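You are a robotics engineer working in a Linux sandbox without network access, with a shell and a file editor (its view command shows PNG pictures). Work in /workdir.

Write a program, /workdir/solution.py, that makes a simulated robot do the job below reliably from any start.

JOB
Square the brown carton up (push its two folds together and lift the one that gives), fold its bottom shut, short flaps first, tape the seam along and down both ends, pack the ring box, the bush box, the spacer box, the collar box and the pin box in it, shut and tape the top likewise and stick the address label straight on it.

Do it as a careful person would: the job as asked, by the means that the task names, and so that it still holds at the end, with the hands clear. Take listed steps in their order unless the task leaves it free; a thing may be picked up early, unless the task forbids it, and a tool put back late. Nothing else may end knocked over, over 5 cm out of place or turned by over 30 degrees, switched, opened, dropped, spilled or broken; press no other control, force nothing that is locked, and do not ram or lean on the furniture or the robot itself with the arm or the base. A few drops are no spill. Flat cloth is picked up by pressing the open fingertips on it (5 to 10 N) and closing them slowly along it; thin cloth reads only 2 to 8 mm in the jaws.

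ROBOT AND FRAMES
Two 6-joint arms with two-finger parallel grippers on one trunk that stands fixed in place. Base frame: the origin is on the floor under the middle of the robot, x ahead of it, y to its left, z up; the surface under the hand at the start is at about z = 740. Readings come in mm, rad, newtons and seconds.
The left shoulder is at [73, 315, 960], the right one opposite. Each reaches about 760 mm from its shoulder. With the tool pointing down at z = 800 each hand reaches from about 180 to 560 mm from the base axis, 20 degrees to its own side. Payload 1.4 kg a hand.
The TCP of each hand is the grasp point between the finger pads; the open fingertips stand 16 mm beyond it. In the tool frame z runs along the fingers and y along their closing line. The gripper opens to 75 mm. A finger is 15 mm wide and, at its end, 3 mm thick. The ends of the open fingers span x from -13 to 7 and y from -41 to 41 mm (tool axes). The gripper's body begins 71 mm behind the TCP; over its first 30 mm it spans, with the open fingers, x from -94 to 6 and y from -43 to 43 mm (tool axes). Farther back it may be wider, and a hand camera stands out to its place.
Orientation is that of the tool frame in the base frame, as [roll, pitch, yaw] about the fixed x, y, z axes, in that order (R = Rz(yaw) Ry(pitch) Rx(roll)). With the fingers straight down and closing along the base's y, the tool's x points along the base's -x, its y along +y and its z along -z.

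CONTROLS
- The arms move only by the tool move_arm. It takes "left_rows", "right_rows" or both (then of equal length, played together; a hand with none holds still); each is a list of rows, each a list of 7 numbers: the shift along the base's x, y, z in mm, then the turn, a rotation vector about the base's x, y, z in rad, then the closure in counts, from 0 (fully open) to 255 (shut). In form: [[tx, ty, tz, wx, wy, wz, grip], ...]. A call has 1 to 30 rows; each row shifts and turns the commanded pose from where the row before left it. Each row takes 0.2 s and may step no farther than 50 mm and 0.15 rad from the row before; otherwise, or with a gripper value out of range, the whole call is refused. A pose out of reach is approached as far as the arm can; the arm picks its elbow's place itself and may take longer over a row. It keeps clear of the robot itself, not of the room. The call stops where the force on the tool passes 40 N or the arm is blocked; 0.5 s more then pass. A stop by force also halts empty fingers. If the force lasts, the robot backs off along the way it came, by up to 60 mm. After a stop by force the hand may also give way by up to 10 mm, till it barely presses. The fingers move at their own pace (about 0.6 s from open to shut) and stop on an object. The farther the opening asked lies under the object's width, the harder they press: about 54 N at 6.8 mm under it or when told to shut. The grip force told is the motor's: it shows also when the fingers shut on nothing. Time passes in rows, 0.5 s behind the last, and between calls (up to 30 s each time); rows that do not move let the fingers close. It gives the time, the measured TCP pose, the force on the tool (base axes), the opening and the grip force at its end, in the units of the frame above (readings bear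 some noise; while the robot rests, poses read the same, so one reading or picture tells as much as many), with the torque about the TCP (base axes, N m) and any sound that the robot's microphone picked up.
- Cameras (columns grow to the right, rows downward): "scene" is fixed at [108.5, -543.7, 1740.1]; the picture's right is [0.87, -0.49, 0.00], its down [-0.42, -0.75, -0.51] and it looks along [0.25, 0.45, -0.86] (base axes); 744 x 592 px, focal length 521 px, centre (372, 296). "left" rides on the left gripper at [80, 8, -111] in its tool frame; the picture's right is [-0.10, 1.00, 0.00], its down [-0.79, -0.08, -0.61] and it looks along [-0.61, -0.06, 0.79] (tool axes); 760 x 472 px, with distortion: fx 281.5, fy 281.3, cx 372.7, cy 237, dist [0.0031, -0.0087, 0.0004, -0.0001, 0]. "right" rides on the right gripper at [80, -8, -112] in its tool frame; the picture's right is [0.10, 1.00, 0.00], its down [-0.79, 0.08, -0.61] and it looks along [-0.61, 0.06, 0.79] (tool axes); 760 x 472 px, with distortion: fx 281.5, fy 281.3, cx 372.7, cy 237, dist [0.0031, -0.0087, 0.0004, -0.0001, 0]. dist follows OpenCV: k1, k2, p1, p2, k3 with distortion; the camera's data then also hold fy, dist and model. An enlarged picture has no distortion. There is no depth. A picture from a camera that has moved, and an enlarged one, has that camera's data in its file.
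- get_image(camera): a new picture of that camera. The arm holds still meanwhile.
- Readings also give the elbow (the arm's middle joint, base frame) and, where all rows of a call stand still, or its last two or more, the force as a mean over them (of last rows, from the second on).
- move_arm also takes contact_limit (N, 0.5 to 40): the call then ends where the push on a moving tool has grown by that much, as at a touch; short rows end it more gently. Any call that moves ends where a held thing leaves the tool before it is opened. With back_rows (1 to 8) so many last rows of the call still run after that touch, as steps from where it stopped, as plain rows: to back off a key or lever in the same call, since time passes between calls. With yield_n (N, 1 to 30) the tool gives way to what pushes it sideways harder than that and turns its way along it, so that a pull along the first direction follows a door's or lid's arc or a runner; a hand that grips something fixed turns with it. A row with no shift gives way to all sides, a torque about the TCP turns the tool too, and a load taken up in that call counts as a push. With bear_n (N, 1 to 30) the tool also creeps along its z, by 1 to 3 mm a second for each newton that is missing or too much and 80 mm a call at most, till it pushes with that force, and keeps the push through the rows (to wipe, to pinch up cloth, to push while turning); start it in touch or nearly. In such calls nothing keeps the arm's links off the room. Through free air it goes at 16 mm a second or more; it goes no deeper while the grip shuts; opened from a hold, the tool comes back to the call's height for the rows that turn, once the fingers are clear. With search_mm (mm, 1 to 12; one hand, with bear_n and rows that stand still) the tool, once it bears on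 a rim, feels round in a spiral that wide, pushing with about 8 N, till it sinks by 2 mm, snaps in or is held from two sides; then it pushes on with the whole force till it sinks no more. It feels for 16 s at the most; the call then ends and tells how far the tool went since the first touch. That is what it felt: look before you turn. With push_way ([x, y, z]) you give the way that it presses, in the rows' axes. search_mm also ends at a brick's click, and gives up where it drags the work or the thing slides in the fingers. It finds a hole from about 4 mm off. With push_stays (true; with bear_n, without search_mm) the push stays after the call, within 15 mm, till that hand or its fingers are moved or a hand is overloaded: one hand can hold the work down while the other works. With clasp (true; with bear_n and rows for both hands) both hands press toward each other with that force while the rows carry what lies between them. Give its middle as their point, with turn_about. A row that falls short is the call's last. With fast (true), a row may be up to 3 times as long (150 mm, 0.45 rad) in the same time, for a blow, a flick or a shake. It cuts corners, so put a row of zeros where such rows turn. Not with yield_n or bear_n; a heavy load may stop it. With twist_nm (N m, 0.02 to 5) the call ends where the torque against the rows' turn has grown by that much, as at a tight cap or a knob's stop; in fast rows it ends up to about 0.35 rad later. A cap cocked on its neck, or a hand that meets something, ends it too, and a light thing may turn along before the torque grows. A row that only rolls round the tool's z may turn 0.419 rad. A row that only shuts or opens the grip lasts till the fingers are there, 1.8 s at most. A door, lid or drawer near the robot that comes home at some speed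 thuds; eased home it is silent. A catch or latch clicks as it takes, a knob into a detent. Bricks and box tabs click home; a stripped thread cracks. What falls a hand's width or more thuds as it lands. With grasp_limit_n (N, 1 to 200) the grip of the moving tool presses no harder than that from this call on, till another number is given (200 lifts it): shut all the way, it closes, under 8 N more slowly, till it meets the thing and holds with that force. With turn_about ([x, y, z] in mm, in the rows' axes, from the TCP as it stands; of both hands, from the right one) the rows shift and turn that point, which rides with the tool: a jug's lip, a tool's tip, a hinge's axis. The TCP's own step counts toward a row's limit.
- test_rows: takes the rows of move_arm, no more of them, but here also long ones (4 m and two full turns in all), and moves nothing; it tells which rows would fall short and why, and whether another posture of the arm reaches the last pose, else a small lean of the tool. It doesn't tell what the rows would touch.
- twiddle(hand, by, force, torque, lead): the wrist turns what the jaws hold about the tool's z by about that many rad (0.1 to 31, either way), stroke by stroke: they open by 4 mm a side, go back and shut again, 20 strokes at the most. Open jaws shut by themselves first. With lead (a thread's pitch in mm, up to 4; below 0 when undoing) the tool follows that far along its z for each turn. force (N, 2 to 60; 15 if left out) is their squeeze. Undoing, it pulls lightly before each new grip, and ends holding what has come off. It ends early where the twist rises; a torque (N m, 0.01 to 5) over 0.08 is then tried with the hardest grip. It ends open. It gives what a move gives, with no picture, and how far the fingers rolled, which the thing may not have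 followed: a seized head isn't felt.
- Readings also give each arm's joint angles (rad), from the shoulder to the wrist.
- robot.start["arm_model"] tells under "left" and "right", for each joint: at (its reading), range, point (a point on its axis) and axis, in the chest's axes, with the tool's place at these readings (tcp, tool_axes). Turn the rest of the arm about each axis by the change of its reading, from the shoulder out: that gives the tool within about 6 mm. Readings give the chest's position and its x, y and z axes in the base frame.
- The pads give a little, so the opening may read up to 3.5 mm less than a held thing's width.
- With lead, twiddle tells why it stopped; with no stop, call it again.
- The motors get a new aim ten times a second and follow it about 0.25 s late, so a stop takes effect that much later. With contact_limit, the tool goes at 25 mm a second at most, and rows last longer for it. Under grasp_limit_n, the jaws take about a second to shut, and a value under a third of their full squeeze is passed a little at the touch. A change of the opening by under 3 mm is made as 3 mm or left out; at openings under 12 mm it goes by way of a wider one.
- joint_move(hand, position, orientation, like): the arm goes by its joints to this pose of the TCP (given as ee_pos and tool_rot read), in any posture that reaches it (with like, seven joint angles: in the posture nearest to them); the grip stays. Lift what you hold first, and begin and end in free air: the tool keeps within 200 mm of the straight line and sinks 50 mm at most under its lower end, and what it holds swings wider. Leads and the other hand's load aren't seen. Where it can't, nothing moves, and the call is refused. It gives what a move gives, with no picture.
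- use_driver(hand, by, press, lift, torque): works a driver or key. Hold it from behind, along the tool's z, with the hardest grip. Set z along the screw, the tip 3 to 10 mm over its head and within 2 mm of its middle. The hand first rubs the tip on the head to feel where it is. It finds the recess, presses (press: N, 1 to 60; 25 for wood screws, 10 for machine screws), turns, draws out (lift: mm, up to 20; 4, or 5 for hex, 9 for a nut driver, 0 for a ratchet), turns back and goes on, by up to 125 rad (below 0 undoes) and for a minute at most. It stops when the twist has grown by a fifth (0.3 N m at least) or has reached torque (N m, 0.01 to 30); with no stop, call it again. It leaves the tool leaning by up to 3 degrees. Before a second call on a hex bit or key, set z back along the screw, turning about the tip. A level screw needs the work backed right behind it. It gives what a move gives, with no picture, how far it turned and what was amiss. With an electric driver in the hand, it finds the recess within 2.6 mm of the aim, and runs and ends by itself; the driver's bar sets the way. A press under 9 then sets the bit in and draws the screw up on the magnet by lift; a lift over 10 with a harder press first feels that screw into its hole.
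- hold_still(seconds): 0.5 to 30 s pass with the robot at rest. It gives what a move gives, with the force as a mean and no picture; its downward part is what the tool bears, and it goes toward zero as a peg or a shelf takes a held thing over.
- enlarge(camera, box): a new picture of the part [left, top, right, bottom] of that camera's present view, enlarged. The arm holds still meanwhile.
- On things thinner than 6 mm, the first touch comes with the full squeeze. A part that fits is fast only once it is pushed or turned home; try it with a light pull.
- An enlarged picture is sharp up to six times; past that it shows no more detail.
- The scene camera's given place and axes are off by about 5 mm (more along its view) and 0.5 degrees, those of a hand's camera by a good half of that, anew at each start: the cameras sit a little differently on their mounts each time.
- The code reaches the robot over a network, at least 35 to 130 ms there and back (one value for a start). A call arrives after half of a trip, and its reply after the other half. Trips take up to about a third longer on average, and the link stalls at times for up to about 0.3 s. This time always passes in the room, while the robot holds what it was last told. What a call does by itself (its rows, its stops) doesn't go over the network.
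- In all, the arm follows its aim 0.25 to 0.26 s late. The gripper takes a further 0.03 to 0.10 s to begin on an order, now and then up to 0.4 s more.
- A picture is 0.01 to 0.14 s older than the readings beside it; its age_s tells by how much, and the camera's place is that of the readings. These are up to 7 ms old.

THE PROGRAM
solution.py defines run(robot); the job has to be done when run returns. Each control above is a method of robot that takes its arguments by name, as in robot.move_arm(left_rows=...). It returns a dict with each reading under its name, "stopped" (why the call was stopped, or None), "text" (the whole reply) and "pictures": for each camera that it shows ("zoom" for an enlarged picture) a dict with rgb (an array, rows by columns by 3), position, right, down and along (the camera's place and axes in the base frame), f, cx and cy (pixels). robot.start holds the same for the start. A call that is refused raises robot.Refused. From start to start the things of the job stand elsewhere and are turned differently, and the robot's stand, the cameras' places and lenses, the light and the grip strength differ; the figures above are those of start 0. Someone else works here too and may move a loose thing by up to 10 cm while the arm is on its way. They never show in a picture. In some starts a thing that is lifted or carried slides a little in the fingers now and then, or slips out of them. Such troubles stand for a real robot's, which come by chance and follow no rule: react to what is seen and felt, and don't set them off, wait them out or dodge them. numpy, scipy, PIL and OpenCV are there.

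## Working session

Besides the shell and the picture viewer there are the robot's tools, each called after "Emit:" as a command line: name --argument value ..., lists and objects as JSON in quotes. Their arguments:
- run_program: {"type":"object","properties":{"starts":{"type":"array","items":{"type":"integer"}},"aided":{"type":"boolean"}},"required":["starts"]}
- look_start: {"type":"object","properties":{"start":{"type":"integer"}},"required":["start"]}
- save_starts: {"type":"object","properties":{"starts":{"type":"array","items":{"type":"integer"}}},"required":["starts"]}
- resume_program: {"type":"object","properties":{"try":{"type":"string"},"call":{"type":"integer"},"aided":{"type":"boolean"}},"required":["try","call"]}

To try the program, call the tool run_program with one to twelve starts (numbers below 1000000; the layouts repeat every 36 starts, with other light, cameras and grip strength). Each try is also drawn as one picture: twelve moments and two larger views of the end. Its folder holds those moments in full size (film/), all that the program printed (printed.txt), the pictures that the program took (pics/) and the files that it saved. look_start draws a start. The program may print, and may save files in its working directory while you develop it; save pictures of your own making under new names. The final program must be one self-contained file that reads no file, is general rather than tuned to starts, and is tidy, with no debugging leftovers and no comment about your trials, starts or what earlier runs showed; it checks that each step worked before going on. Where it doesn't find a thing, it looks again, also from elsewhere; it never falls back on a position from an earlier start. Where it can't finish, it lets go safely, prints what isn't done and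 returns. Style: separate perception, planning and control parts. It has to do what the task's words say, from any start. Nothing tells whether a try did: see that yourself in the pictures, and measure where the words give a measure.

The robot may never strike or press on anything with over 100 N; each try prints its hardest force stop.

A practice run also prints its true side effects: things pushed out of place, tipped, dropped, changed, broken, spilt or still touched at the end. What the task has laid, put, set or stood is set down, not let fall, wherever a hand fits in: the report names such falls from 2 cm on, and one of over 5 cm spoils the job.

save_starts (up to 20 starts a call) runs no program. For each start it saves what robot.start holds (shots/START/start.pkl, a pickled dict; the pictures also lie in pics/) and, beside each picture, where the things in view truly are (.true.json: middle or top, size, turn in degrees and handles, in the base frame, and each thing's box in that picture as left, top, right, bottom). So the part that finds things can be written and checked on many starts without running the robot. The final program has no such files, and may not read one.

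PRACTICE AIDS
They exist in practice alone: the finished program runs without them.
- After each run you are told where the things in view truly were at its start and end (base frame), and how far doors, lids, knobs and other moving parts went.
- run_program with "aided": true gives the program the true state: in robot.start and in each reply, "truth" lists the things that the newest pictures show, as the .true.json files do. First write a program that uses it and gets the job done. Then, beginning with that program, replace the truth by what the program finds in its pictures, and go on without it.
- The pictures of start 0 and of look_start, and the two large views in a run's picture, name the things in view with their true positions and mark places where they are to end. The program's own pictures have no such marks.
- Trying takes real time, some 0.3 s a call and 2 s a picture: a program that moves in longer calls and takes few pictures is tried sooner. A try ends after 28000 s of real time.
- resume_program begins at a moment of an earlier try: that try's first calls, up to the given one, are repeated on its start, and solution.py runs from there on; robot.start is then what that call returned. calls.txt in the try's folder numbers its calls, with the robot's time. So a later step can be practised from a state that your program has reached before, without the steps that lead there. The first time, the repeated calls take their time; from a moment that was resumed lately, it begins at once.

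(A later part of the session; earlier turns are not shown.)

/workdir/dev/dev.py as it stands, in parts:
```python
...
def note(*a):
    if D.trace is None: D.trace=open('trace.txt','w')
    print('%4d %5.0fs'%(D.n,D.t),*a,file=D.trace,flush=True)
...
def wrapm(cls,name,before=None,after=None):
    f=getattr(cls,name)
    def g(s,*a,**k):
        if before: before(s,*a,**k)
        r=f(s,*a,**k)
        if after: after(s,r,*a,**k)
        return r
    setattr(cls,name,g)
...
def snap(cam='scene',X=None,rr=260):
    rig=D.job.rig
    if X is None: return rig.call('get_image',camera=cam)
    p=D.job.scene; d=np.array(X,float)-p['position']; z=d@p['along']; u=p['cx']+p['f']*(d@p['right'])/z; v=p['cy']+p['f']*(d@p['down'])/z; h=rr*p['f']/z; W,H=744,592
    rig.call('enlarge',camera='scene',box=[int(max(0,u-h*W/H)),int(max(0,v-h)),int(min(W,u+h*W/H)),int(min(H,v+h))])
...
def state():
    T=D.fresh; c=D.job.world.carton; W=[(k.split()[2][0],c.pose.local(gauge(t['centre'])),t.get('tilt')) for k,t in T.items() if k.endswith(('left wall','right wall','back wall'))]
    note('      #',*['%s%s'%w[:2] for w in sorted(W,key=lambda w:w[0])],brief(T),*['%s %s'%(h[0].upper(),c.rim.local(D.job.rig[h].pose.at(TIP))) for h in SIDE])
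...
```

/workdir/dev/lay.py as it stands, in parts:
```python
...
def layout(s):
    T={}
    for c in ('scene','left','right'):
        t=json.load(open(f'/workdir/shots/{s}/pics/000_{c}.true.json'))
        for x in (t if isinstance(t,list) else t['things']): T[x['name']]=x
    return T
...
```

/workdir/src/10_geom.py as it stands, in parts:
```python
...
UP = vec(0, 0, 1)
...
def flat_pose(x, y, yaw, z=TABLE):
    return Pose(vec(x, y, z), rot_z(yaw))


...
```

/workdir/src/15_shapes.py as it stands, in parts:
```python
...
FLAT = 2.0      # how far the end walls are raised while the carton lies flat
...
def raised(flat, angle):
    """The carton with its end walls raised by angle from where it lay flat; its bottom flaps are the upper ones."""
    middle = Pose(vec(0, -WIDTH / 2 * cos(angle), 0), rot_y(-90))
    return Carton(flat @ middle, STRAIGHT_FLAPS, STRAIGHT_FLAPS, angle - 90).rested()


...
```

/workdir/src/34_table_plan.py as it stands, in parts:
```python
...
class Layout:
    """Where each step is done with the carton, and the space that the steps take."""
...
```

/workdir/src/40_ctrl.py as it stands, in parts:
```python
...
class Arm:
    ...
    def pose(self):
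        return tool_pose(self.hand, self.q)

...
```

```bash
cd /workdir; cat dev/x1.py dev/dev.py dev/lib.py dev/build.py
```

```text
def extra(job):
    global LAST
    filming(Folder,'turn',1,170)
    F=Folder(job.mover); F.crease_longs(); LAST=-1

# ---------------- dev only
import pickle, base64, os, sys, io, zlib, time, traceback
np.set_printoptions(precision=1, suppress=True, linewidth=200)
def plain(o):
    if isinstance(o,Pose): return ('POSE',o.p,o.R)
    if isinstance(o,(Block,Drum)): return [plain(v) for v in o]
    if isinstance(o,dict): return {k:plain(v) for k,v in o.items()}
    if isinstance(o,list): return [plain(v) for v in o]
    return o
def unplain(o):
    if isinstance(o,tuple) and len(o)==3 and isinstance(o[0],str) and o[0]=='POSE': return Pose(o[1],o[2])
    if isinstance(o,dict): return {k:unplain(v) for k,v in o.items()}
    if isinstance(o,list): return [unplain(v) for v in o]
    return o
_G=globals()
def dumps(o,known={}):
    ids={id(v):k for k,v in _G.items() if (isinstance(v,type) and getattr(v,'__module__',None)==Pose.__module__) or k in('TAPE_GRASP','CARRY_GRASP')}
    ids.update({id(v):k for k,v in known.items() if v is not None})
    class P(pickle.Pickler):
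        def persistent_id(s,x): return ids.get(id(x))
        def reducer_override(s,x): return (Relief,(x.corner,x.cell,x.heights)) if isinstance(x,Relief) else NotImplemented
    f=io.BytesIO(); P(f,4).dump(o); return zlib.compress(f.getvalue())
def loads(b,known={}):
    class U(pickle.Unpickler):
        def persistent_load(s,k): return known[k] if k in known else _G[k]
    return U(io.BytesIO(zlib.decompress(b))).load()
class D: n=0; t=0; T={}; calls=[]; views=[]; states={}; fits=[]; job=None; step=0; static=None; truths={}; fresh={}; trace=None
def note(*a):
    if D.trace is None: D.trace=open('trace.txt','w')
    print('%4d %5.0fs'%(D.n,D.t),*a,file=D.trace,flush=True)
def known():
    j=D.job; return dict(ROBOT=j.rig.robot,BUSY=j.layout and j.layout.busy,CLUTTER=j.world.clutter if j.layout else None)
def mark():
    j=D.job
    if j.layout and D.static is None: D.static=dumps(dict(BUSY=j.layout.busy,CLUTTER=j.world.clutter))
    D.states[D.n]=dumps((j,D.step,D.n,D.T),known())
def wrapm(cls,name,before=None,after=None):
    f=getattr(cls,name)
    def g(s,*a,**k):
        if before: before(s,*a,**k)
        r=f(s,*a,**k)
        if after: after(s,r,*a,**k)
        return r
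    setattr(cls,name,g)
def brief(T):
    short=lambda k: ''.join(w[0] for w in k.split()[2:4])
    return ' '.join('%s=%.0f'%(short(k),t['now']) for k,t in sorted(T.items(),key=lambda a:a[0].split()[3:4]+a[0].split()[2:3]) if 'now' in t)
def gauge(p):
    j=D.job; g=getattr(j,'gauge',None); return vec(*p) if g is None else g.at(vec(*p))
def install():
    def called(s,r,name,**a):
        D.n+=1; D.t=r.get('time_s',D.t); T={t['name']:t for t in r.get('truth') or []}
        if name in('get_image','enlarge'): D.T.update(T); D.truths[D.n]=T; D.fresh.update(T)
        elif name!='get_image': D.fresh={}
        D.calls.append((D.n,name,{k:v for k,v in r.items() if k not in('pictures','truth')},{h:(s[h].aim.p,s[h].pose.p) for h in SIDE}))
        for l in (r.get('text') or '').split('\n'):
            if 'out of reach' in l or l.startswith('heard'): note('  !',l[:160])
        if r.get('stopped'): note('  !! stopped',r['stopped'],*[(h,s[h].force,s[h].pose.p-s[h].aim.p) for h in SIDE])
    wrapm(Rig,'call',after=called)
    def looked(s,V,*hands):
        for i,v in enumerate(V): v.n=D.n-len(V)+i+1; D.views.append(v)
    wrapm(Rig,'look',after=looked)
    def moving(s,speed=0,turn=0,push=None,rest=0,**routes):
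        for h,r in routes.items():
            for p in ([r] if isinstance(r,Pose) else r):
                q,m=solve_arm(h,p)
                if m<0.5: note('  !! reach',h,p.p,q,round(m,1)); break
    wrapm(Rig,'move',before=moving)
    f=find_carton
    def fc(views,guesses,loose,hiders=()):
        t=time.process_time(); c,fit=f(views,guesses,loose,hiders); D.fits.append(([v.n for v in views],guesses,loose,hiders,c,fit)); T=D.fresh; e=''
        if 'brown carton' in T and 'brown carton back wall' in T: e='err %s'%(c.pose.p-gauge((vec(*T['brown carton']['centre'])+T['brown carton back wall']['centre'])/2))
        note('carton',c.place,'z %.0f up %.2f shear %.1f'%(c.pose.p[2],c.pose.R[2,2],c.shear),' '.join('%s=%.0f'%(k[0],c.upper[k]) for k in('left','right','near','far')),'fit %.2f'%fit,'moved',c.place-guesses[0].place,e,'|',brief(T),'%.1fs'%(time.process_time()-t)); return c,fit
    _G['find_carton']=fc
    def tell(name,pose,dyaw=0,off=(0,0,0),period=180):
        t=D.fresh.get(name); j=D.job
        note(name,pose.p,'%.0f'%pose.yaw,*(['err',pose.at(off)-gauge(t['centre']),'%.1f'%wrap(pose.yaw-t['yaw']-dyaw-getattr(j,'gauge',ORIGIN).yaw,period),'tilt',t.get('tilt')] if t else []))
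        mark()
    wrapm(Eyes,'locate_box',after=lambda s,r,name,*a: tell(name,s.world.boxes[name].pose,0,period=90))
    wrapm(Eyes,'locate_gun',after=lambda s,r: tell('red tape gun',s.world.gun,0,(93,17.5,0)))
    wrapm(Eyes,'locate_label',after=lambda s,r: tell('address label',s.world.label,90))
    wrapm(Eyes,'locate_carton',after=lambda s,r,*a,**k: mark())
    def surveyed(s,r):
        W=s.world; P=[(b.pose.p,vec(*D.T[n]['centre'])) for n,b in W.boxes.items() if n in D.T]
        if P:
            P+=[(W.label.p,vec(*D.T['address label']['centre']))]; A,B=np.array(P)[:,0],np.array(P)[:,1]; a,b=A-A.mean(0),B-B.mean(0)
            R=rot_z(deg(math.atan2((b[:,0]*a[:,1]-b[:,1]*a[:,0]).sum(),(b[:,:2]*a[:,:2]).sum()))); D.job.gauge=Pose(A.mean(0)-R@B.mean(0),R); note('gauge',D.job.gauge.p,D.job.gauge.yaw,np.abs(D.job.gauge.at(B)-A).max())
        note('flat',flat_frame(W.carton).p,'%.1f'%flat_frame(W.carton).yaw,'gun',W.gun.p,W.gun.yaw,'label',W.label.p,{n:b.pose.p[:2] for n,b in W.boxes.items()})
    wrapm(Eyes,'survey',after=surveyed)
    wrapm(Job,'look_over',after=lambda s,r: note('layout',*[getattr(s.layout,k) for k in 'squaring folding bottom tipping packing top'.split()],s.layout.gun_rest.p,s.layout.gun_rest.yaw))
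    def arg(a): return '%s/%.0f'%(a.p,a.yaw) if isinstance(a,Pose) else '%s lean %.0f gap %.0f'%(a.hand,deg(math.acos(-a.hold.R[2,2])),a.gap) if isinstance(a,Grasp) else '' if isinstance(a,list) and a and not isinstance(a[0],str) else str(a)
    for cls,names in ((Porter,'pick put pack'),(Squarer,'drag take_hold crack overbend'),(Folder,'crease_shorts crease_longs spread close_over_goods'),(Taper,'hold_flaps first_end along_seam second_end'),(Labeller,'peel bring stick'),(Mover,'carry recover')):
        for n in names.split():
            if hasattr(cls,n): wrapm(cls,n,before=lambda s,*a,n=n,**k: note('>',n,*[arg(x) for x in a]))
    wrapm(Taper,'roll',after=lambda s,r,*a,**k: note('   roll',a[-1],k.get('push',''),s.roller))
    wrapm(Porter,'pick',after=lambda s,r,g,*a: note('   gap %.1f'%s.rig[g.hand].opening))
    wrapm(Squarer,'squeeze',after=lambda s,r,*a,**k: note('   squeeze',a[0][-1],a[1],*[s.flat.local(s.rig[h].pose.p)-s.flat.local(s.rig[h].aim.p) for h in SIDE]))
    def recovering(s): note('TROUBLE',sys.exc_info()[1] or '')
    _G['print']=lambda *a,**k: (_print(*a,**k), 'file' in k or note('PRINT',*a))
_print=print
def save():
    V={v.n:(v.hand,v.read,v.bend,v.gap,v.pose,v.arms) for v in D.views}
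    pickle.dump(dict(static=D.static,states=D.states,calls=D.calls,truths=D.truths,views=dumps(V),fits=dumps([(*f[:3],[],*f[4:]) for f in D.fits])),open('log.pkl','wb'))
def snap(cam='scene',X=None,rr=260):
    rig=D.job.rig
    if X is None: return rig.call('get_image',camera=cam)
    p=D.job.scene; d=np.array(X,float)-p['position']; z=d@p['along']; u=p['cx']+p['f']*(d@p['right'])/z; v=p['cy']+p['f']*(d@p['down'])/z; h=rr*p['f']/z; W,H=744,592
    rig.call('enlarge',camera='scene',box=[int(max(0,u-h*W/H)),int(max(0,v-h)),int(min(W,u+h*W/H)),int(min(H,v+h))])
def extra(job): pass
def run(robot):
    install()
    if RESUME:
        static,state=pickle.loads(base64.b64decode(RESUME)); D.static=static; K=loads(static) if static else {}
        D.job,D.step,D.n,D.T=loads(state,dict(K,ROBOT=robot))
    else:
        D.job=Job(robot); D.job.scene={k:v for k,v in robot.start['pictures']['scene'].items() if k!='rgb'}
    job=D.job; steps=job.steps()
    try:
        extra(job)
        while D.step<min(LAST+1,len(steps)):
            note('==',D.step,steps[D.step][0]); mark()
            if not job.attempt(*steps[D.step]): print('FAILED',steps[D.step][0]); break
            D.step+=1
        else:
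            mark()
            if D.step==len(steps): job.attempt('clear',job.finish); print('All done.')
    except Exception: print(traceback.format_exc()[-900:])
    save()
def state():
    T=D.fresh; c=D.job.world.carton; W=[(k.split()[2][0],c.pose.local(gauge(t['centre'])),t.get('tilt')) for k,t in T.items() if k.endswith(('left wall','right wall','back wall'))]
    note('      #',*['%s%s'%w[:2] for w in sorted(W,key=lambda w:w[0])],brief(T),*['%s %s'%(h[0].upper(),c.rim.local(D.job.rig[h].pose.at(TIP))) for h in SIDE])
def filming(cls,name,rows=4,rr=230,X=None):
    "take scene pictures all through that method"
    def on(s,*a,**k): D.film=(rows,rr,X)
    def off(s,r,*a,**k): D.film=None
    wrapm(cls,name,before=on,after=off)
D.film=None; _send=Rig.send
def send(s,commands,**o):
    if not D.film: return _send(s,commands,**o)
    rows,rr,X=D.film; n=len(next(iter(commands.values()))); heard=''
    for i in range(0,n,rows):
        ok=_send(s,{h:c[i:i+rows] for h,c in commands.items()},**o); heard+=s.heard; stopped=s.stopped
        if n>1: snap(X=D.job.world.carton.pose.p+50*UP if X is None else X(),rr=rr); state()
        s.heard,s.stopped=heard,stopped
        if not ok: return False
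    return True
Rig.send=send
import glob,json
from PIL import Image
for _f in sorted(glob.glob('/workdir/src/*.py')): exec(compile(open(_f).read(),_f,'exec'))
LAST=99;RESUME=''
exec(open('/workdir/dev/dev.py').read())
def loadpic(f):
    p=json.load(open(f[:-4]+'.json')); p['rgb']=np.array(Image.open(f).convert('RGB')); return p
class Run:
    def __init__(s,name):
        d=glob.glob('/workdir/runs/%s'%name if 'start' in name else '/workdir/runs/%s_*'%name); assert len(d)==1,d
        s.dir=d[0]; s.log=pickle.load(open(s.dir+'/log.pkl','rb')); s.meta=loads(s.log['views']); s.fits=loads(s.log['fits']); s.K=loads(s.log['static']) if s.log['static'] else {}
        s.truths=s.log['truths']; s.calls={c[0]:c for c in s.log['calls']}; s.last=s.job(10**6); s.first=min(s.calls)-1
    def job(s,n):
        ks=[k for k in s.log['states'] if k<=n] or [min(s.log['states'])]; return loads(s.log['states'][max(ks)],dict(s.K,ROBOT=None))[0]
    def file(s,n,cam='*'):
        F=sorted((f for f in glob.glob(s.dir+'/pics/*.png') if f.endswith(('left.png','right.png'))),key=lambda f:int(f.split('/')[-1].split('_')[0]))
        return dict(zip(sorted(s.meta)[::-1],F[::-1]))[n]
    def view(s,n):
        h,read,bend,gap,pose,arms=s.meta[n]; v=View(h,loadpic(s.file(n,h)),read,bend,gap); v.pose,v.arms,v.n=pose,arms,n
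        balance(v,s.last.eyes.usual[h]); return v
    def true(s,n,name):
        t=s.truths[n].get(name); g=getattr(s.last,'gauge',ORIGIN); return t and g@flat_pose(*t['centre'][:2],t['yaw'],t['centre'][2])
def draw(v,solids,colour=(0,255,0),im=None,k=1):
    im=cv2.resize(v.rgb,None,fx=k,fy=k,interpolation=cv2.INTER_CUBIC) if im is None else im
    if solids:
        _,px,_=edges_in(v,solids,[edge_points(x,5.0) for x in solids],[])
        for p in px: cv2.circle(im,tuple(int(c) for c in (p+.5)*k),1 if k>1 else 0,colour,-1)
    return im
def sheet(ims,cols=2,f='/workdir/view/a.png',scale=1):
    ims=list(ims)
    while len(ims)%cols: ims.append(ims[0]*0)
    im=np.vstack([np.hstack(ims[i:i+cols]) for i in range(0,len(ims),cols)])
    if scale!=1: im=cv2.resize(im,None,fx=scale,fy=scale,interpolation=cv2.INTER_AREA)
    Image.fromarray(im).save(f)
import sys,glob,pickle,base64
# build.py LAST [extra.py|-] [run_start call]
last=int(sys.argv[1]); res=''
if len(sys.argv)>3:
    d=glob.glob('/workdir/runs/%s'%sys.argv[3]); assert len(d)==1,d
    log=pickle.load(open(d[0]+'/log.pkl','rb')); res=base64.b64encode(pickle.dumps((log['static'],log['states'][int(sys.argv[4])]))).decode(); print(d[0],len(res))
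src=''.join(open(f).read() for f in sorted(glob.glob('/workdir/src/*.py')))
src+='\nLAST=%d\nRESUME=%r\n'%(last,res)+open('/workdir/dev/dev.py').read()
if len(sys.argv)>2 and sys.argv[2]!='-':
    for e in sys.argv[2].split(','): src+=open('/workdir/dev/%s.py'%e).read()
open('/workdir/solution.py','w').write(src); compile(src,'solution.py','exec')
```

```bash
cd /workdir; cat > dev/x1.py <<'EOF'
def extra(job):
    W=job.world; c=W.carton; W.carton=raised(flat_pose(*job.layout.squaring),FLAT); job.layout=Layout(W); W.carton=c
    note('layout',*[getattr(job.layout,k) for k in 'squaring folding bottom tipping packing top'.split()],job.layout.gun_rest.p)
    wrapm(Taper,'roll',after=lambda s,r,*a,**k: (snap(X=W.carton.pose.p+50*UP,rr=200),state()))
    wrapm(Folder,'turn',after=lambda s,r,*a,**k: (snap(X=W.carton.pose.p+50*UP,rr=200),state()))
EOF
python3 dev/build.py 5 x1 063_start1 194
```

```text
/workdir/runs/063_start1 117608
```

Emit:
resume_program --try "063_start1" --call 194 --aided true

```text
start 1: the program ran to its end; ended at 807 s after 292 calls; force stops 1, the hardest at 40 N; side effects: none; picture: runs/067_start1/film.png
truly, at the start (base frame, mm): brown carton middle [441.0, 65.0, 742.0], turned -90.0 degrees; ring box middle [463.0, 315.0, 760.0], turned 2.0 degrees; brown carton inside top [397.0, 65.0, 828.0], turned -90.0 degrees; bush box middle [372.0, 427.0, 757.0], turned 162.0 degrees; spacer box middle [546.0, 300.0, 755.0], turned 70.0 degrees; collar box middle [467.0, 410.0, 756.0], turned 5.0 degrees; pin box middle [531.0, -488.0, 754.0], turned 36.0 degrees; address label middle [664.0, 286.0, 815.0], turned -88.0 degrees; brown carton back bottom flap middle [347.0, -105.0, 752.0], turned to 0.0 degrees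 (shut 90.0, open 0.0); brown carton front bottom flap middle [347.0, 65.0, 742.0], turned to 0.0 degrees (shut 90.0, open 0.0); brown carton right bottom flap middle [350.0, -140.0, 745.0], turned to -0.0 degrees (shut 90.0, open 0.0); brown carton left bottom flap middle [352.0, 100.0, 749.0], turned to 0.0 degrees (shut 90.0, open 0.0); brown carton back wall middle [440.0, -105.0, 752.0], turned to 178.0 degrees (shut 90.0, open 0.0); brown carton left wall middle [441.0, 100.0, 749.0], turned to 2.0 degrees (shut 90.0, open 0.0); brown carton back top flap middle [534.0, -106.0, 752.0], turned to 0.0 degrees (shut 90.0, open 0.0); brown carton front top flap middle [535.0, 64.0, 742.0], turned to 0.0 degrees (shut 90.0, open 0.0)
truly, at the end (base frame, mm): brown carton middle [343.0, -96.0, 876.0], turned -27.0 degrees; ring box middle [376.0, 533.0, 760.0], turned 1.0 degrees; brown carton inside top [383.0, -19.0, 921.0], turned -27.0 degrees; bush box middle [372.0, 427.0, 757.0], turned 162.0 degrees; spacer box middle [546.0, 300.0, 755.0], turned 70.0 degrees; collar box middle [467.0, 410.0, 756.0], turned 5.0 degrees; pin box middle [531.0, -488.0, 754.0], turned 36.0 degrees; address label middle [664.0, 286.0, 815.0], turned -88.0 degrees; brown carton left bottom flap middle [314.0, 15.0, 922.0], turned to 92.2 degrees (shut 90.0, open 0.0); brown carton front bottom flap middle [345.0, -94.0, 970.0], turned to 4.4 degrees (shut 90.0, open 0.0); brown carton left wall middle [276.0, 36.0, 876.0], turned to 88.7 degrees (shut 90.0, open 0.0); brown carton back bottom flap middle [414.0, 33.0, 961.0], turned to 37.5 degrees (shut 90.0, open 0.0); brown carton back wall middle [426.0, 56.0, 876.0], turned to 91.3 degrees (shut 90.0, open 0.0); brown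 carton right bottom flap middle [455.0, -55.0, 921.0], turned to 93.0 degrees (shut 90.0, open 0.0); brown carton left top flap middle [277.0, 35.0, 787.0], turned to 1.0 degrees (shut 90.0, open 0.0); brown carton right wall middle [493.0, -76.0, 876.0], turned to 88.7 degrees (shut 90.0, open 0.0)
truly, parts that move: brown carton back bottom flap turns from 90 (shut) to 0 (open) degrees: 0 at the start, -1.5 to 81.1 on the way, 37.5 at the end; brown carton front bottom flap turns from 90 (shut) to 0 (open) degrees: 0 at the start, -1.3 to 14.2 on the way, 4.4 at the end; brown carton right bottom flap turns from 90 (shut) to 0 (open) degrees: -0 at the start, -0 to 105.1 on the way, 93 at the end; brown carton left bottom flap turns from 90 (shut) to 0 (open) degrees: 0 at the start, 0 to 117.7 on the way, 92.2 at the end; brown carton back wall turns from 90 (shut) to 0 (open) degrees: 178 at the start, 87.9 to 178 on the way, 91.3 at the end; brown carton left wall turns from 90 (shut) to 0 (open) degrees: 2 at the start, 2 to 92.1 on the way, 88.7 at the end; brown carton back top flap turns from 90 (shut) to 0 (open) degrees: 0 at the start, -2.4 to 1.4 on the way, 0.6 at the end; brown carton front top flap turns from 90 (shut) to 0 (open) degrees: 0 at the start, -10.1 to 1.6 on the way, -0 at the end
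fold the bottom shut: stopped in row 7 (right hand): the force on the tool passed its limit at 40 N (the readings are from after the stop); the commanded pose is now the measured one
tape the bottom: stopped in row 7 (left hand): the held thing left the tool; the commanded pose is now the measured one
tape the bottom: the carton is not as expected
tape the bottom: stopped in row 7 (left hand): the held thing left the tool; the commanded pose is now the measured one
tape the bottom: out of reach
FAILED tape the bottom
```

```bash
cd /workdir; cut -c1-330 runs/067_start1/trace.txt
```

```text
 194     0s layout [450 -35   0] [420  25   0] [ 445 -100   32] [440 -25   0] [410   0   0] [445 -90  32] [ 410. -420.  769.]
 194     0s == 3 fold the bottom shut
 198   357s > crease_longs -1.4815827057065998
 200   360s       # b[141.8  17.9  -0.3] l[ 41.2 129.1  -1.7] r[  70.  -113.5   -1.2] bb=65 fb=14 lb=98 rb=94 ft=-10 bw=90 lw=90 rw=90 L [ 20.7  23.5 -19.6] R [-23.6 -14.2  25.4]
 205   367s carton [459.   28.8   5.3] z 878 up 1.00 shear 2.5 l=94 r=108 n=54 f=35 fit 0.81 moved [38.3  6.5  4.6] err [-6.2 -1.   1.7] | bb=38 fb=5 lb=93 rb=94 lt=1 bw=92 lw=88 rw=88 0.2s
 209   373s > crease_longs 35.27291487259369
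 211   376s       # b[146.5  25.4  -0.6] l[ 36.5 130.1  -1.1] r[  84.6 -109.    -0.5] bb=66 fb=12 lb=98 rb=94 ft=-8 bw=92 lw=88 rw=88 L [ 17.5  23.5 -20.9] R [-17.2 -17.7  23.1]
 216   382s carton [501.7  41.1  12.6] z 878 up 1.00 shear 0.4 l=95 r=109 n=26 f=38 fit 0.82 moved [42.7 12.3  7.3] err [-5.6 -1.4  2. ] | bb=38 fb=5 lb=94 rb=94 lt=1 bw=92 lw=88 rw=88 0.2s
 220   389s > crease_longs 26.36613811254112
 222   392s       # b[146.9  28.9   0.6] l[ 33.  130.3  -1.2] r[  89.7 -106.7   -0.7] bb=66 fb=11 lb=101 rb=94 ft=-7 bw=92 lw=88 rw=88 L [ 16.1  25.4 -22.5] R [-15.5 -18.   20.7]
 227   398s carton [545.   56.5  21.7] z 877 up 1.00 shear 1.2 l=94 r=109 n=5 f=29 fit 0.82 moved [43.3 15.4  9.1] err [-4.4 -4.6  0.8] | bb=38 fb=4 lb=93 rb=94 ft=-0 lt=1 bw=92 lw=88 0.2s
 228   399s   !! reach left [ 625.7  140.3 1015.1] [  8.5  58.1  18.8  66.3  52.4 -51.4] 0.3
 231   405s > crease_longs 4.556570597892463
 231   405s   !! reach right [508.8  14.  981.7] [ 24.7  63.6  13.8  87.5  40.8 -85.4] -2.7
 233   408s       # b[133.1  20.9   2.4] l[ 28.9 128.2  -0.2] bb=38 fb=7 lb=118 rb=94 ft=2 lt=1 bw=90 lw=90 L [ 12.9  32.1 -43.6] R [-12.5 -19.5  57.9]
 233   408s   !! reach right [527.9  21.5 943.5] [ 24.5  69.6  13.8  94.3  40.1 -85.7] -35.3
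 234   411s   !! reach right [ 508.4  -71.9 1029.9] [ 15.4  56.7  14.7  99.9  39.4 -99.2] -11.9
 238   414s carton [577.6  80.5  24.6] z 878 up 1.00 shear 3.9 l=95 r=109 n=45 f=36 fit 0.70 moved [32.6 24.   2.9] err [-9.  -0.8  2.5] | bb=31 fb=4 lb=93 rb=94 ft=2 lt=1 bw=90 lw=90 0.2s
 239   416s   !! reach left [ 609.4  147.4 1025.1] [  6.5  56.6  19.7  68.9  47.5 -45.6] 0.5
 239   416s   !! reach right [ 505.9   -9.6 1008. ] [ 23.3  56.8  19.6  87.6  43.5 -88.1] 0.4
 242   421s > crease_longs 35.86757463348732
 242   421s   !! reach right [536.9  33.1 988.4] [ 25.2  64.7  13.8  86.8  40.2 -89.1] -23.9
 243   422s   !! stopped stopped in row 7 (right hand): the force on the tool passed its limit at 40 N (the readings are from after the stop); the commanded pose is now the measured one ('left', array([-7.3,  1.1,  1.1]), array([ 7.6,  4.3, 35.1])) ('right', array([-10.8,  -4. ,  -4.1]), array([-45. , -21.9,  10.9]))
 243   422s PRINT fold the bottom shut: stopped in row 7 (right hand): the force on the tool passed its limit at 40 N (the readings are from after the stop); the commanded pose is now the measured one
 243   422s > recover
 251   432s carton [572.3  72.8  29.5] z 877 up 1.00 shear 1.8 l=95 r=109 n=58 f=32 fit 0.72 moved [-5.3 -7.8  5. ] err [-5.8 -6.1  0.9] | bb=38 fb=5 lb=93 rb=94 lt=1 bw=92 lw=88 rw=88 0.2s
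 251   432s > carry  (0, 15) 11.0
 265   457s carton [421.4  22.6   0.8] z 878 up 1.00 shear 1.1 l=95 r=109 n=58 f=31 fit 0.83 moved [ 1.4 -2.4  0.8]  | bb=38 fb=5 lb=93 rb=94 lt=1 rt=0 lw=88 rw=88 0.1s
 269   468s > crease_longs 31.36940395287416
 271   471s       # b[44.  10.7 -1.6] l[-51.3 128.9  -4.1] r[ -34.9 -113.5   -5.6] bb=81 fb=4 lb=93 rb=105 rt=1 bw=92 lw=88 rw=88 L [44.7 16.2  5.1] R [-52.2 -29.6 -18.4]
 276   477s carton [375.4  33.8  11.1] z 878 up 1.00 shear 0.1 l=11 r=110 n=48 f=47 fit 0.93 moved [-46.   11.2  10.3] err [3.3 3.  3.8] | bb=42 fb=4 lb=93 rb=95 lt=1 bw=92 lw=88 rw=88 0.2s
 276   477s == 4 tape the bottom
 276   477s > carry  (0, 15) 11.0
 288   498s carton [ 442.4 -107.5   29.4] z 878 up 1.00 shear 0.6 l=11 r=110 n=48 f=46 fit 0.91 moved [-2.6 -7.5 -2.6] err [4.5 2.4 1.9] | bb=42 fb=4 lb=93 rb=94 lt=1 bw=88 lw=92 rw=92 0.1s
 293   510s red tape gun [ 393.1 -429.5  769. ] -82 err [-0.7  2.6  0. ] 8.5 tilt 0
 298   518s red tape gun [ 409. -430.  769.] -90
 303   525s red tape gun [ 407.2 -426.3  769. ] -88 err [3.6 3.1 0. ] 2.4 tilt 0
 303   525s > pick right lean 0 gap 50 [ 407.2 -426.3  769. ]/-88  4.0 [ 425.5 -525.8  769. ]
 308   534s    gap 21.8
 308   534s > put right lean 0 gap 50 [ 410. -420.  769.]/-90
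 321   558s red tape gun [ 396.5 -420.7  769. ] -84 err [0.5 2.4 0. ] 7.6 tilt 0
 321   558s > pick right lean 0 gap 50 [ 396.5 -420.7  769. ]/-84  4.0 [ 422.  -518.6  769. ]
 329   571s    gap 21.8
 329   571s > hold_flaps
 335   584s > first_end
 336   586s    roll (-160, -54.0, -15.0)  [-158.8    0.8  -56.6]
 337   586s       # b[28.9 -1.  -1.6] l[-67.3 116.7  -1.6] r[ -47.9 -126.4   -3.5] bb=32 fb=5 lb=93 rb=93 bw=92 lw=88 rw=88 L [ 4.1  7.3 14.9] R [  17.4 -241.9  122.7]
 340   590s    roll (-134.7, -54.0, -15.0) [2.6 0. ] [-138.    -2.2  -54.3]
 341   590s       # b[30.2 -0.6 -1.5] l[-65.9 117.   -1.5] r[ -46.6 -126.    -3.5] bb=32 fb=5 lb=93 rb=93 bw=92 lw=88 rw=88 L [ 4.7  6.5 15.4] R [  17.5 -220.4  125.6]
 342   592s    roll (-134.7, -54.0, -15.0) [4.5 0. ] [-133.6   -1.9  -55.2]
 343   592s       # b[31.1 -1.1 -1.5] l[-65.9 117.   -1.5] r[ -46.6 -126.    -3.5] bb=32 fb=5 lb=93 rb=93 bw=92 lw=88 rw=88 L [ 3.7  6.3 15.3] R [  17.9 -217.9  125.4]
 344   593s    roll (-134.7, -54.0, -15.0) [6.5 0. ] [-134.4   -1.3  -54.9]
 345   593s       # b[31.1 -1.1 -1.5] l[-65.9 117.   -1.5] r[ -46.6 -126.    -3.5] bb=32 fb=5 lb=93 rb=93 bw=92 lw=88 rw=88 L [ 4.2  6.4 15.3] R [  17.7 -217.5  125.7]
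 346   595s    roll (-134.7, -10, -15.0) (6.5, 0) [-134.2    2.2  -15.4]
 347   595s       # b[31.1 -1.1 -1.5] l[-65.9 117.   -0.5] r[ -45.7 -126.5   -2.5] bb=32 fb=5 lb=93 rb=93 bw=92 lw=88 rw=88 L [ 3.8  6.3 15.4] R [  16.6 -217.9  164.5]
 348   598s    roll (-98, 20, -15.0)  [-118.4   -2.2   18.3]
 349   598s       # b[32.4 -0.7 -1.5] l[-63.7 116.9  -0.5] r[ -44.3 -126.1   -2.4] bb=33 fb=5 lb=93 rb=93 bw=92 lw=88 rw=88 L [ 6.   7.4 14.7] R [  14.2 -197.4  200.7]
 349   598s > along_seam
 350   599s    roll (-100, 12, -12) [ 0.  -2.6] [-118.3   -2.8   12.6]
 351   599s       # b[33.8 -0.4 -1.5] l[-63.7 116.9  -1.5] r[ -43.  -125.8   -3.4] bb=32 fb=5 lb=93 rb=93 bw=92 lw=88 rw=88 L [ 7.2  7.3 15. ] R [  14.9 -186.1  199.6]
 352   600s    roll (-100, 12, -12) [ 0.  -4.5] [-118.5   -3.3   12.1]
 353   600s       # b[33.8 -0.4 -1.5] l[-63.7 116.9  -1.5] r[ -43.  -125.8   -3.4] bb=32 fb=5 lb=93 rb=93 bw=92 lw=88 rw=88 L [ 7.2  7.3 15. ] R [  15.3 -185.8  199.3]
 354   602s    roll (-100, 12, -12) [ 0.  -6.5] [-119.7   -3.    11.8]
 355   602s       # b[33.8 -0.4 -1.5] l[-63.7 116.9  -1.5] r[ -43.  -125.8   -3.4] bb=32 fb=5 lb=93 rb=93 bw=92 lw=88 rw=88 L [ 7.2  7.3 15. ] R [  14.7 -186.5  199.1]
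 356   604s    roll (-50, 12, -10) (0.5, -6.5) [-111.9   -5.8   12.3]
 357   604s       # b[34.7 -0.9 -1.5] l[-62.3 117.3  -1.5] r[ -41.6 -125.4   -3.4] bb=33 fb=5 lb=93 rb=95 bw=92 lw=88 rw=88 L [ 8.9  7.  15.3] R [  11.5 -154.9  206.8]
 358   606s   !! stopped stopped in row 7 (left hand): the held thing left the tool; the commanded pose is now the measured one ('left', array([ 0.3, -1.3,  0. ]), array([-0.4, -4.3, -0.2])) ('right', array([1.2, 0. , 0.4]), array([  8.3, -16.2,   4.9]))
 358   606s PRINT tape the bottom: stopped in row 7 (left hand): the held thing left the tool; the commanded pose is now the measured one
 358   606s > recover
 360   609s > put right lean 0 gap 50 [ 410. -420.  769.]/-90
 373   630s carton [372.1 -74.4  34.2] z 879 up 1.00 shear 3.9 l=6 r=91 n=90 f=41 fit 0.40 moved [-70.3  33.1   4.8] err [ -7.3 -20.    3.2] | bb=33 fb=5 lb=93 rb=93 bt=1 lt=1 bw=90 lw=90 0.2s
 377   634s carton [379.2 -62.4  58.7] z 878 up 1.00 shear -3.2 l=-6 r=91 n=53 f=36 fit 0.43 moved [-63.2  45.1  29.3] err [20.9 -9.7  1.6] | bb=36 fb=5 lb=93 rb=93 lt=1 bw=91 lw=89 rw=89 0.4s
 381   640s carton [369.  -53.5  60.9] z 878 up 1.00 shear 3.7 l=10 r=88 n=88 f=38 fit 0.49 moved [-73.4  54.   31.5] err [10.7 -0.8  2.3] | bb=36 fb=5 lb=93 rb=93 lt=1 bw=91 lw=89 rw=89 0.5s
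 381   640s PRINT tape the bottom: the carton is not as expected
 381   640s > recover
 385   647s carton [339.9 -73.   35.1] z 878 up 1.00 shear -7.1 l=54 r=90 n=50 f=23 fit 0.38 moved [-102.5   34.4    5.7] err [-18.5 -20.4   2.4] | bb=36 fb=5 lb=93 rb=93 lt=1 bw=91 lw=89 rw=89 0.2s
 389   653s carton [371.8 -56.5  59. ] z 879 up 1.00 shear -10.8 l=5 r=90 n=87 f=37 fit 0.57 moved [-70.6  50.9  29.6] err [-13.6 -10.6   3.1] | bb=36 fb=5 lb=92 rb=93 bt=1 lt=1 bw=92 lw=88 0.4s
 393   658s carton [384.9 -40.1  48.7] z 878 up 1.00 shear 0.4 l=75 r=91 n=10 f=38 fit 0.66 moved [-57.5  67.3  19.3] err [-0.6 -6.7  1.5] | bb=35 fb=5 lb=92 rb=93 ft=-0 lt=1 bw=92 lw=88 rw=88 0.5s
 393   658s > carry  (0, 15) 11.0
 407   683s carton [461.  -99.6  36.9] z 879 up 1.00 shear -1.8 l=75 r=91 n=10 f=38 fit 0.95 moved [16.   0.4  4.9] err [2.5 3.5 2.6] | bb=35 fb=5 lb=92 rb=93 lt=1 bw=92 lw=88 rw=88 0.2s
 407   683s > carry  (0, 15) 11.0
 421   704s carton [ 456.9 -100.3   34.9] z 877 up 1.00 shear -2.8 l=75 r=92 n=9 f=38 fit 0.96 moved [11.9 -0.3  2.9] err [2.  2.2 1.5] | bb=35 fb=5 lb=92 rb=93 lt=1 bw=92 lw=88 rw=88 0.2s
 426   716s red tape gun [ 412.2 -431.1  769. ] -89 err [3.3 4.  0. ] 1.6 tilt 0
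 426   716s > pick right lean 0 gap 50 [ 412.2 -431.1  769. ]/-89  4.0 [ 429.  -530.8  769. ]
 434   732s    gap 21.8
 434   732s > hold_flaps
 443   749s > first_end
 444   751s    roll (-160, -54.0, -15.0)  [-183.7  -19.8  -35.3]
 445   751s       # b[35.3 -3.9 -1.1] l[-60.  114.1  -2.3] bb=33 fb=4 lb=92 rb=93 bt=-2 bw=92 lw=88 L [ 9.   5.6 14.6] R [  20.  -266.1  145.4]
 448   756s    roll (-134.7, -54.0, -15.0) [2.6 0. ] [-142.1  -14.5  -36.9]
 449   756s       # b[35.3 -3.9 -1.1] l[-59.4 114.9  -2.3] bb=33 fb=4 lb=92 rb=93 bt=-2 bw=92 lw=88 L [ 9.6  5.  15. ] R [  19.4 -231.1  140.4]
 450   758s    roll (-134.7, -54.0, -15.0) [4.5 0. ] [-132.5   -9.7  -37. ]
 451   758s       # b[35.3 -3.9 -1.1] l[-59.4 114.9  -2.3] bb=33 fb=4 lb=92 rb=93 bt=-2 bw=92 lw=88 L [ 9.   4.7 15. ] R [  17.4 -230.2  139.5]
 452   759s    roll (-134.7, -54.0, -15.0) [6.5 0. ] [-135.7   -9.8  -36.5]
 453   759s       # b[35.3 -3.9 -1.1] l[-59.4 114.9  -2.3] bb=33 fb=4 lb=92 rb=93 bt=-2 bw=92 lw=88 L [ 9.1  5.  14.8] R [  17.3 -231.1  140. ]
 454   761s    roll (-134.7, -10, -15.0) (6.5, 0) [-115.6   -5.2    6.7]
 455   761s       # b[36.1 -4.5 -1.1] l[-59.4 114.9  -2.3] bb=33 fb=4 lb=92 rb=93 bt=-2 bw=92 lw=88 L [10.1  4.7 15. ] R [  18.4 -219.5  178.7]
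 456   764s    roll (-98, 20, -15.0)  [-143.1  -22.    37.4]
 457   764s       # b[36.1 -4.5 -1.1] l[-59.4 114.9  -2.3] bb=33 fb=4 lb=92 rb=93 bt=-2 bw=92 lw=88 L [ 9.5  5.7 14. ] R [  17.2 -204.5  221.5]
 457   764s > along_seam
 458   766s    roll (-100, 12, -12) [ 0.  -2.6] [-137.3  -15.1   14.9]
 459   766s       # b[36.1 -4.5 -1.1] l[-59.4 114.9  -2.3] bb=33 fb=4 lb=92 rb=93 bt=-2 bw=92 lw=88 L [ 9.5  5.7 14. ] R [  17.6 -193.7  201. ]
 460   767s    roll (-100, 12, -12) [ 0.  -4.5] [-133.6  -10.3    8.4]
 461   767s       # b[36.1 -4.5 -1.1] l[-59.4 114.9  -2.3] bb=33 fb=4 lb=92 rb=93 bt=-2 bw=92 lw=88 L [ 9.5  5.7 14. ] R [  16.8 -190.8  194.2]
 462   768s    roll (-100, 12, -12) [ 0.  -6.5] [-133.8   -9.9    8.7]
 463   768s       # b[36.1 -4.5 -1.1] l[-59.4 114.9  -2.3] bb=33 fb=4 lb=92 rb=93 bt=-2 bw=92 lw=88 L [ 9.5  5.7 14. ] R [  16.3 -190.8  194.6]
 464   771s    roll (-50, 12, -10) (0.5, -6.5) [-126.4   -7.4    8.3]
 465   771s       # b[36.1 -4.5 -1.1] l[-59.4 114.9  -2.3] bb=33 fb=4 lb=92 rb=93 bt=-2 bw=92 lw=88 L [ 9.6  5.8 14. ] R [   9.7 -161.6  201.3]
 466   774s   !! stopped stopped in row 7 (left hand): the held thing left the tool; the commanded pose is now the measured one ('left', array([-1.4,  0. , -0.7]), array([ 1.6, -6.3, -4.1])) ('right', array([ 1. , -0.6,  0. ]), array([ 16.9, -27.4,  -3.5]))
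 466   774s PRINT tape the bottom: stopped in row 7 (left hand): the held thing left the tool; the commanded pose is now the measured one
 466   774s > recover
 468   776s > put right lean 0 gap 50 [ 410. -420.  769.]/-90
 481   798s carton [381.1 -52.7  33.2] z 879 up 1.00 shear 2.5 l=4 r=90 n=90 f=31 fit 0.51 moved [-75.8  47.6  -1.7] err [ -5.  -21.8   3. ] | bb=32 fb=4 lb=92 rb=93 bt=1 lt=1 bw=91 lw=89 0.3s
 485   804s carton [386.4 -37.1  58.6] z 878 up 1.00 shear -3.9 l=9 r=92 n=93 f=33 fit 0.26 moved [-70.5  63.2  23.7] err [ 17.3 -11.8   1.7] | bb=38 fb=4 lb=92 rb=93 bt=1 lt=1 bw=91 lw=89 0.4s
 486   806s   ! right hand out of reach, approached as far as the arm can: row 5 (row 5: joint 4 at its end (1 is at the shoulder); short by 9.0 mm and 0.052 rad)
 486   806s PRINT tape the bottom: out of reach
 486   806s PRINT FAILED tape the bottom
```

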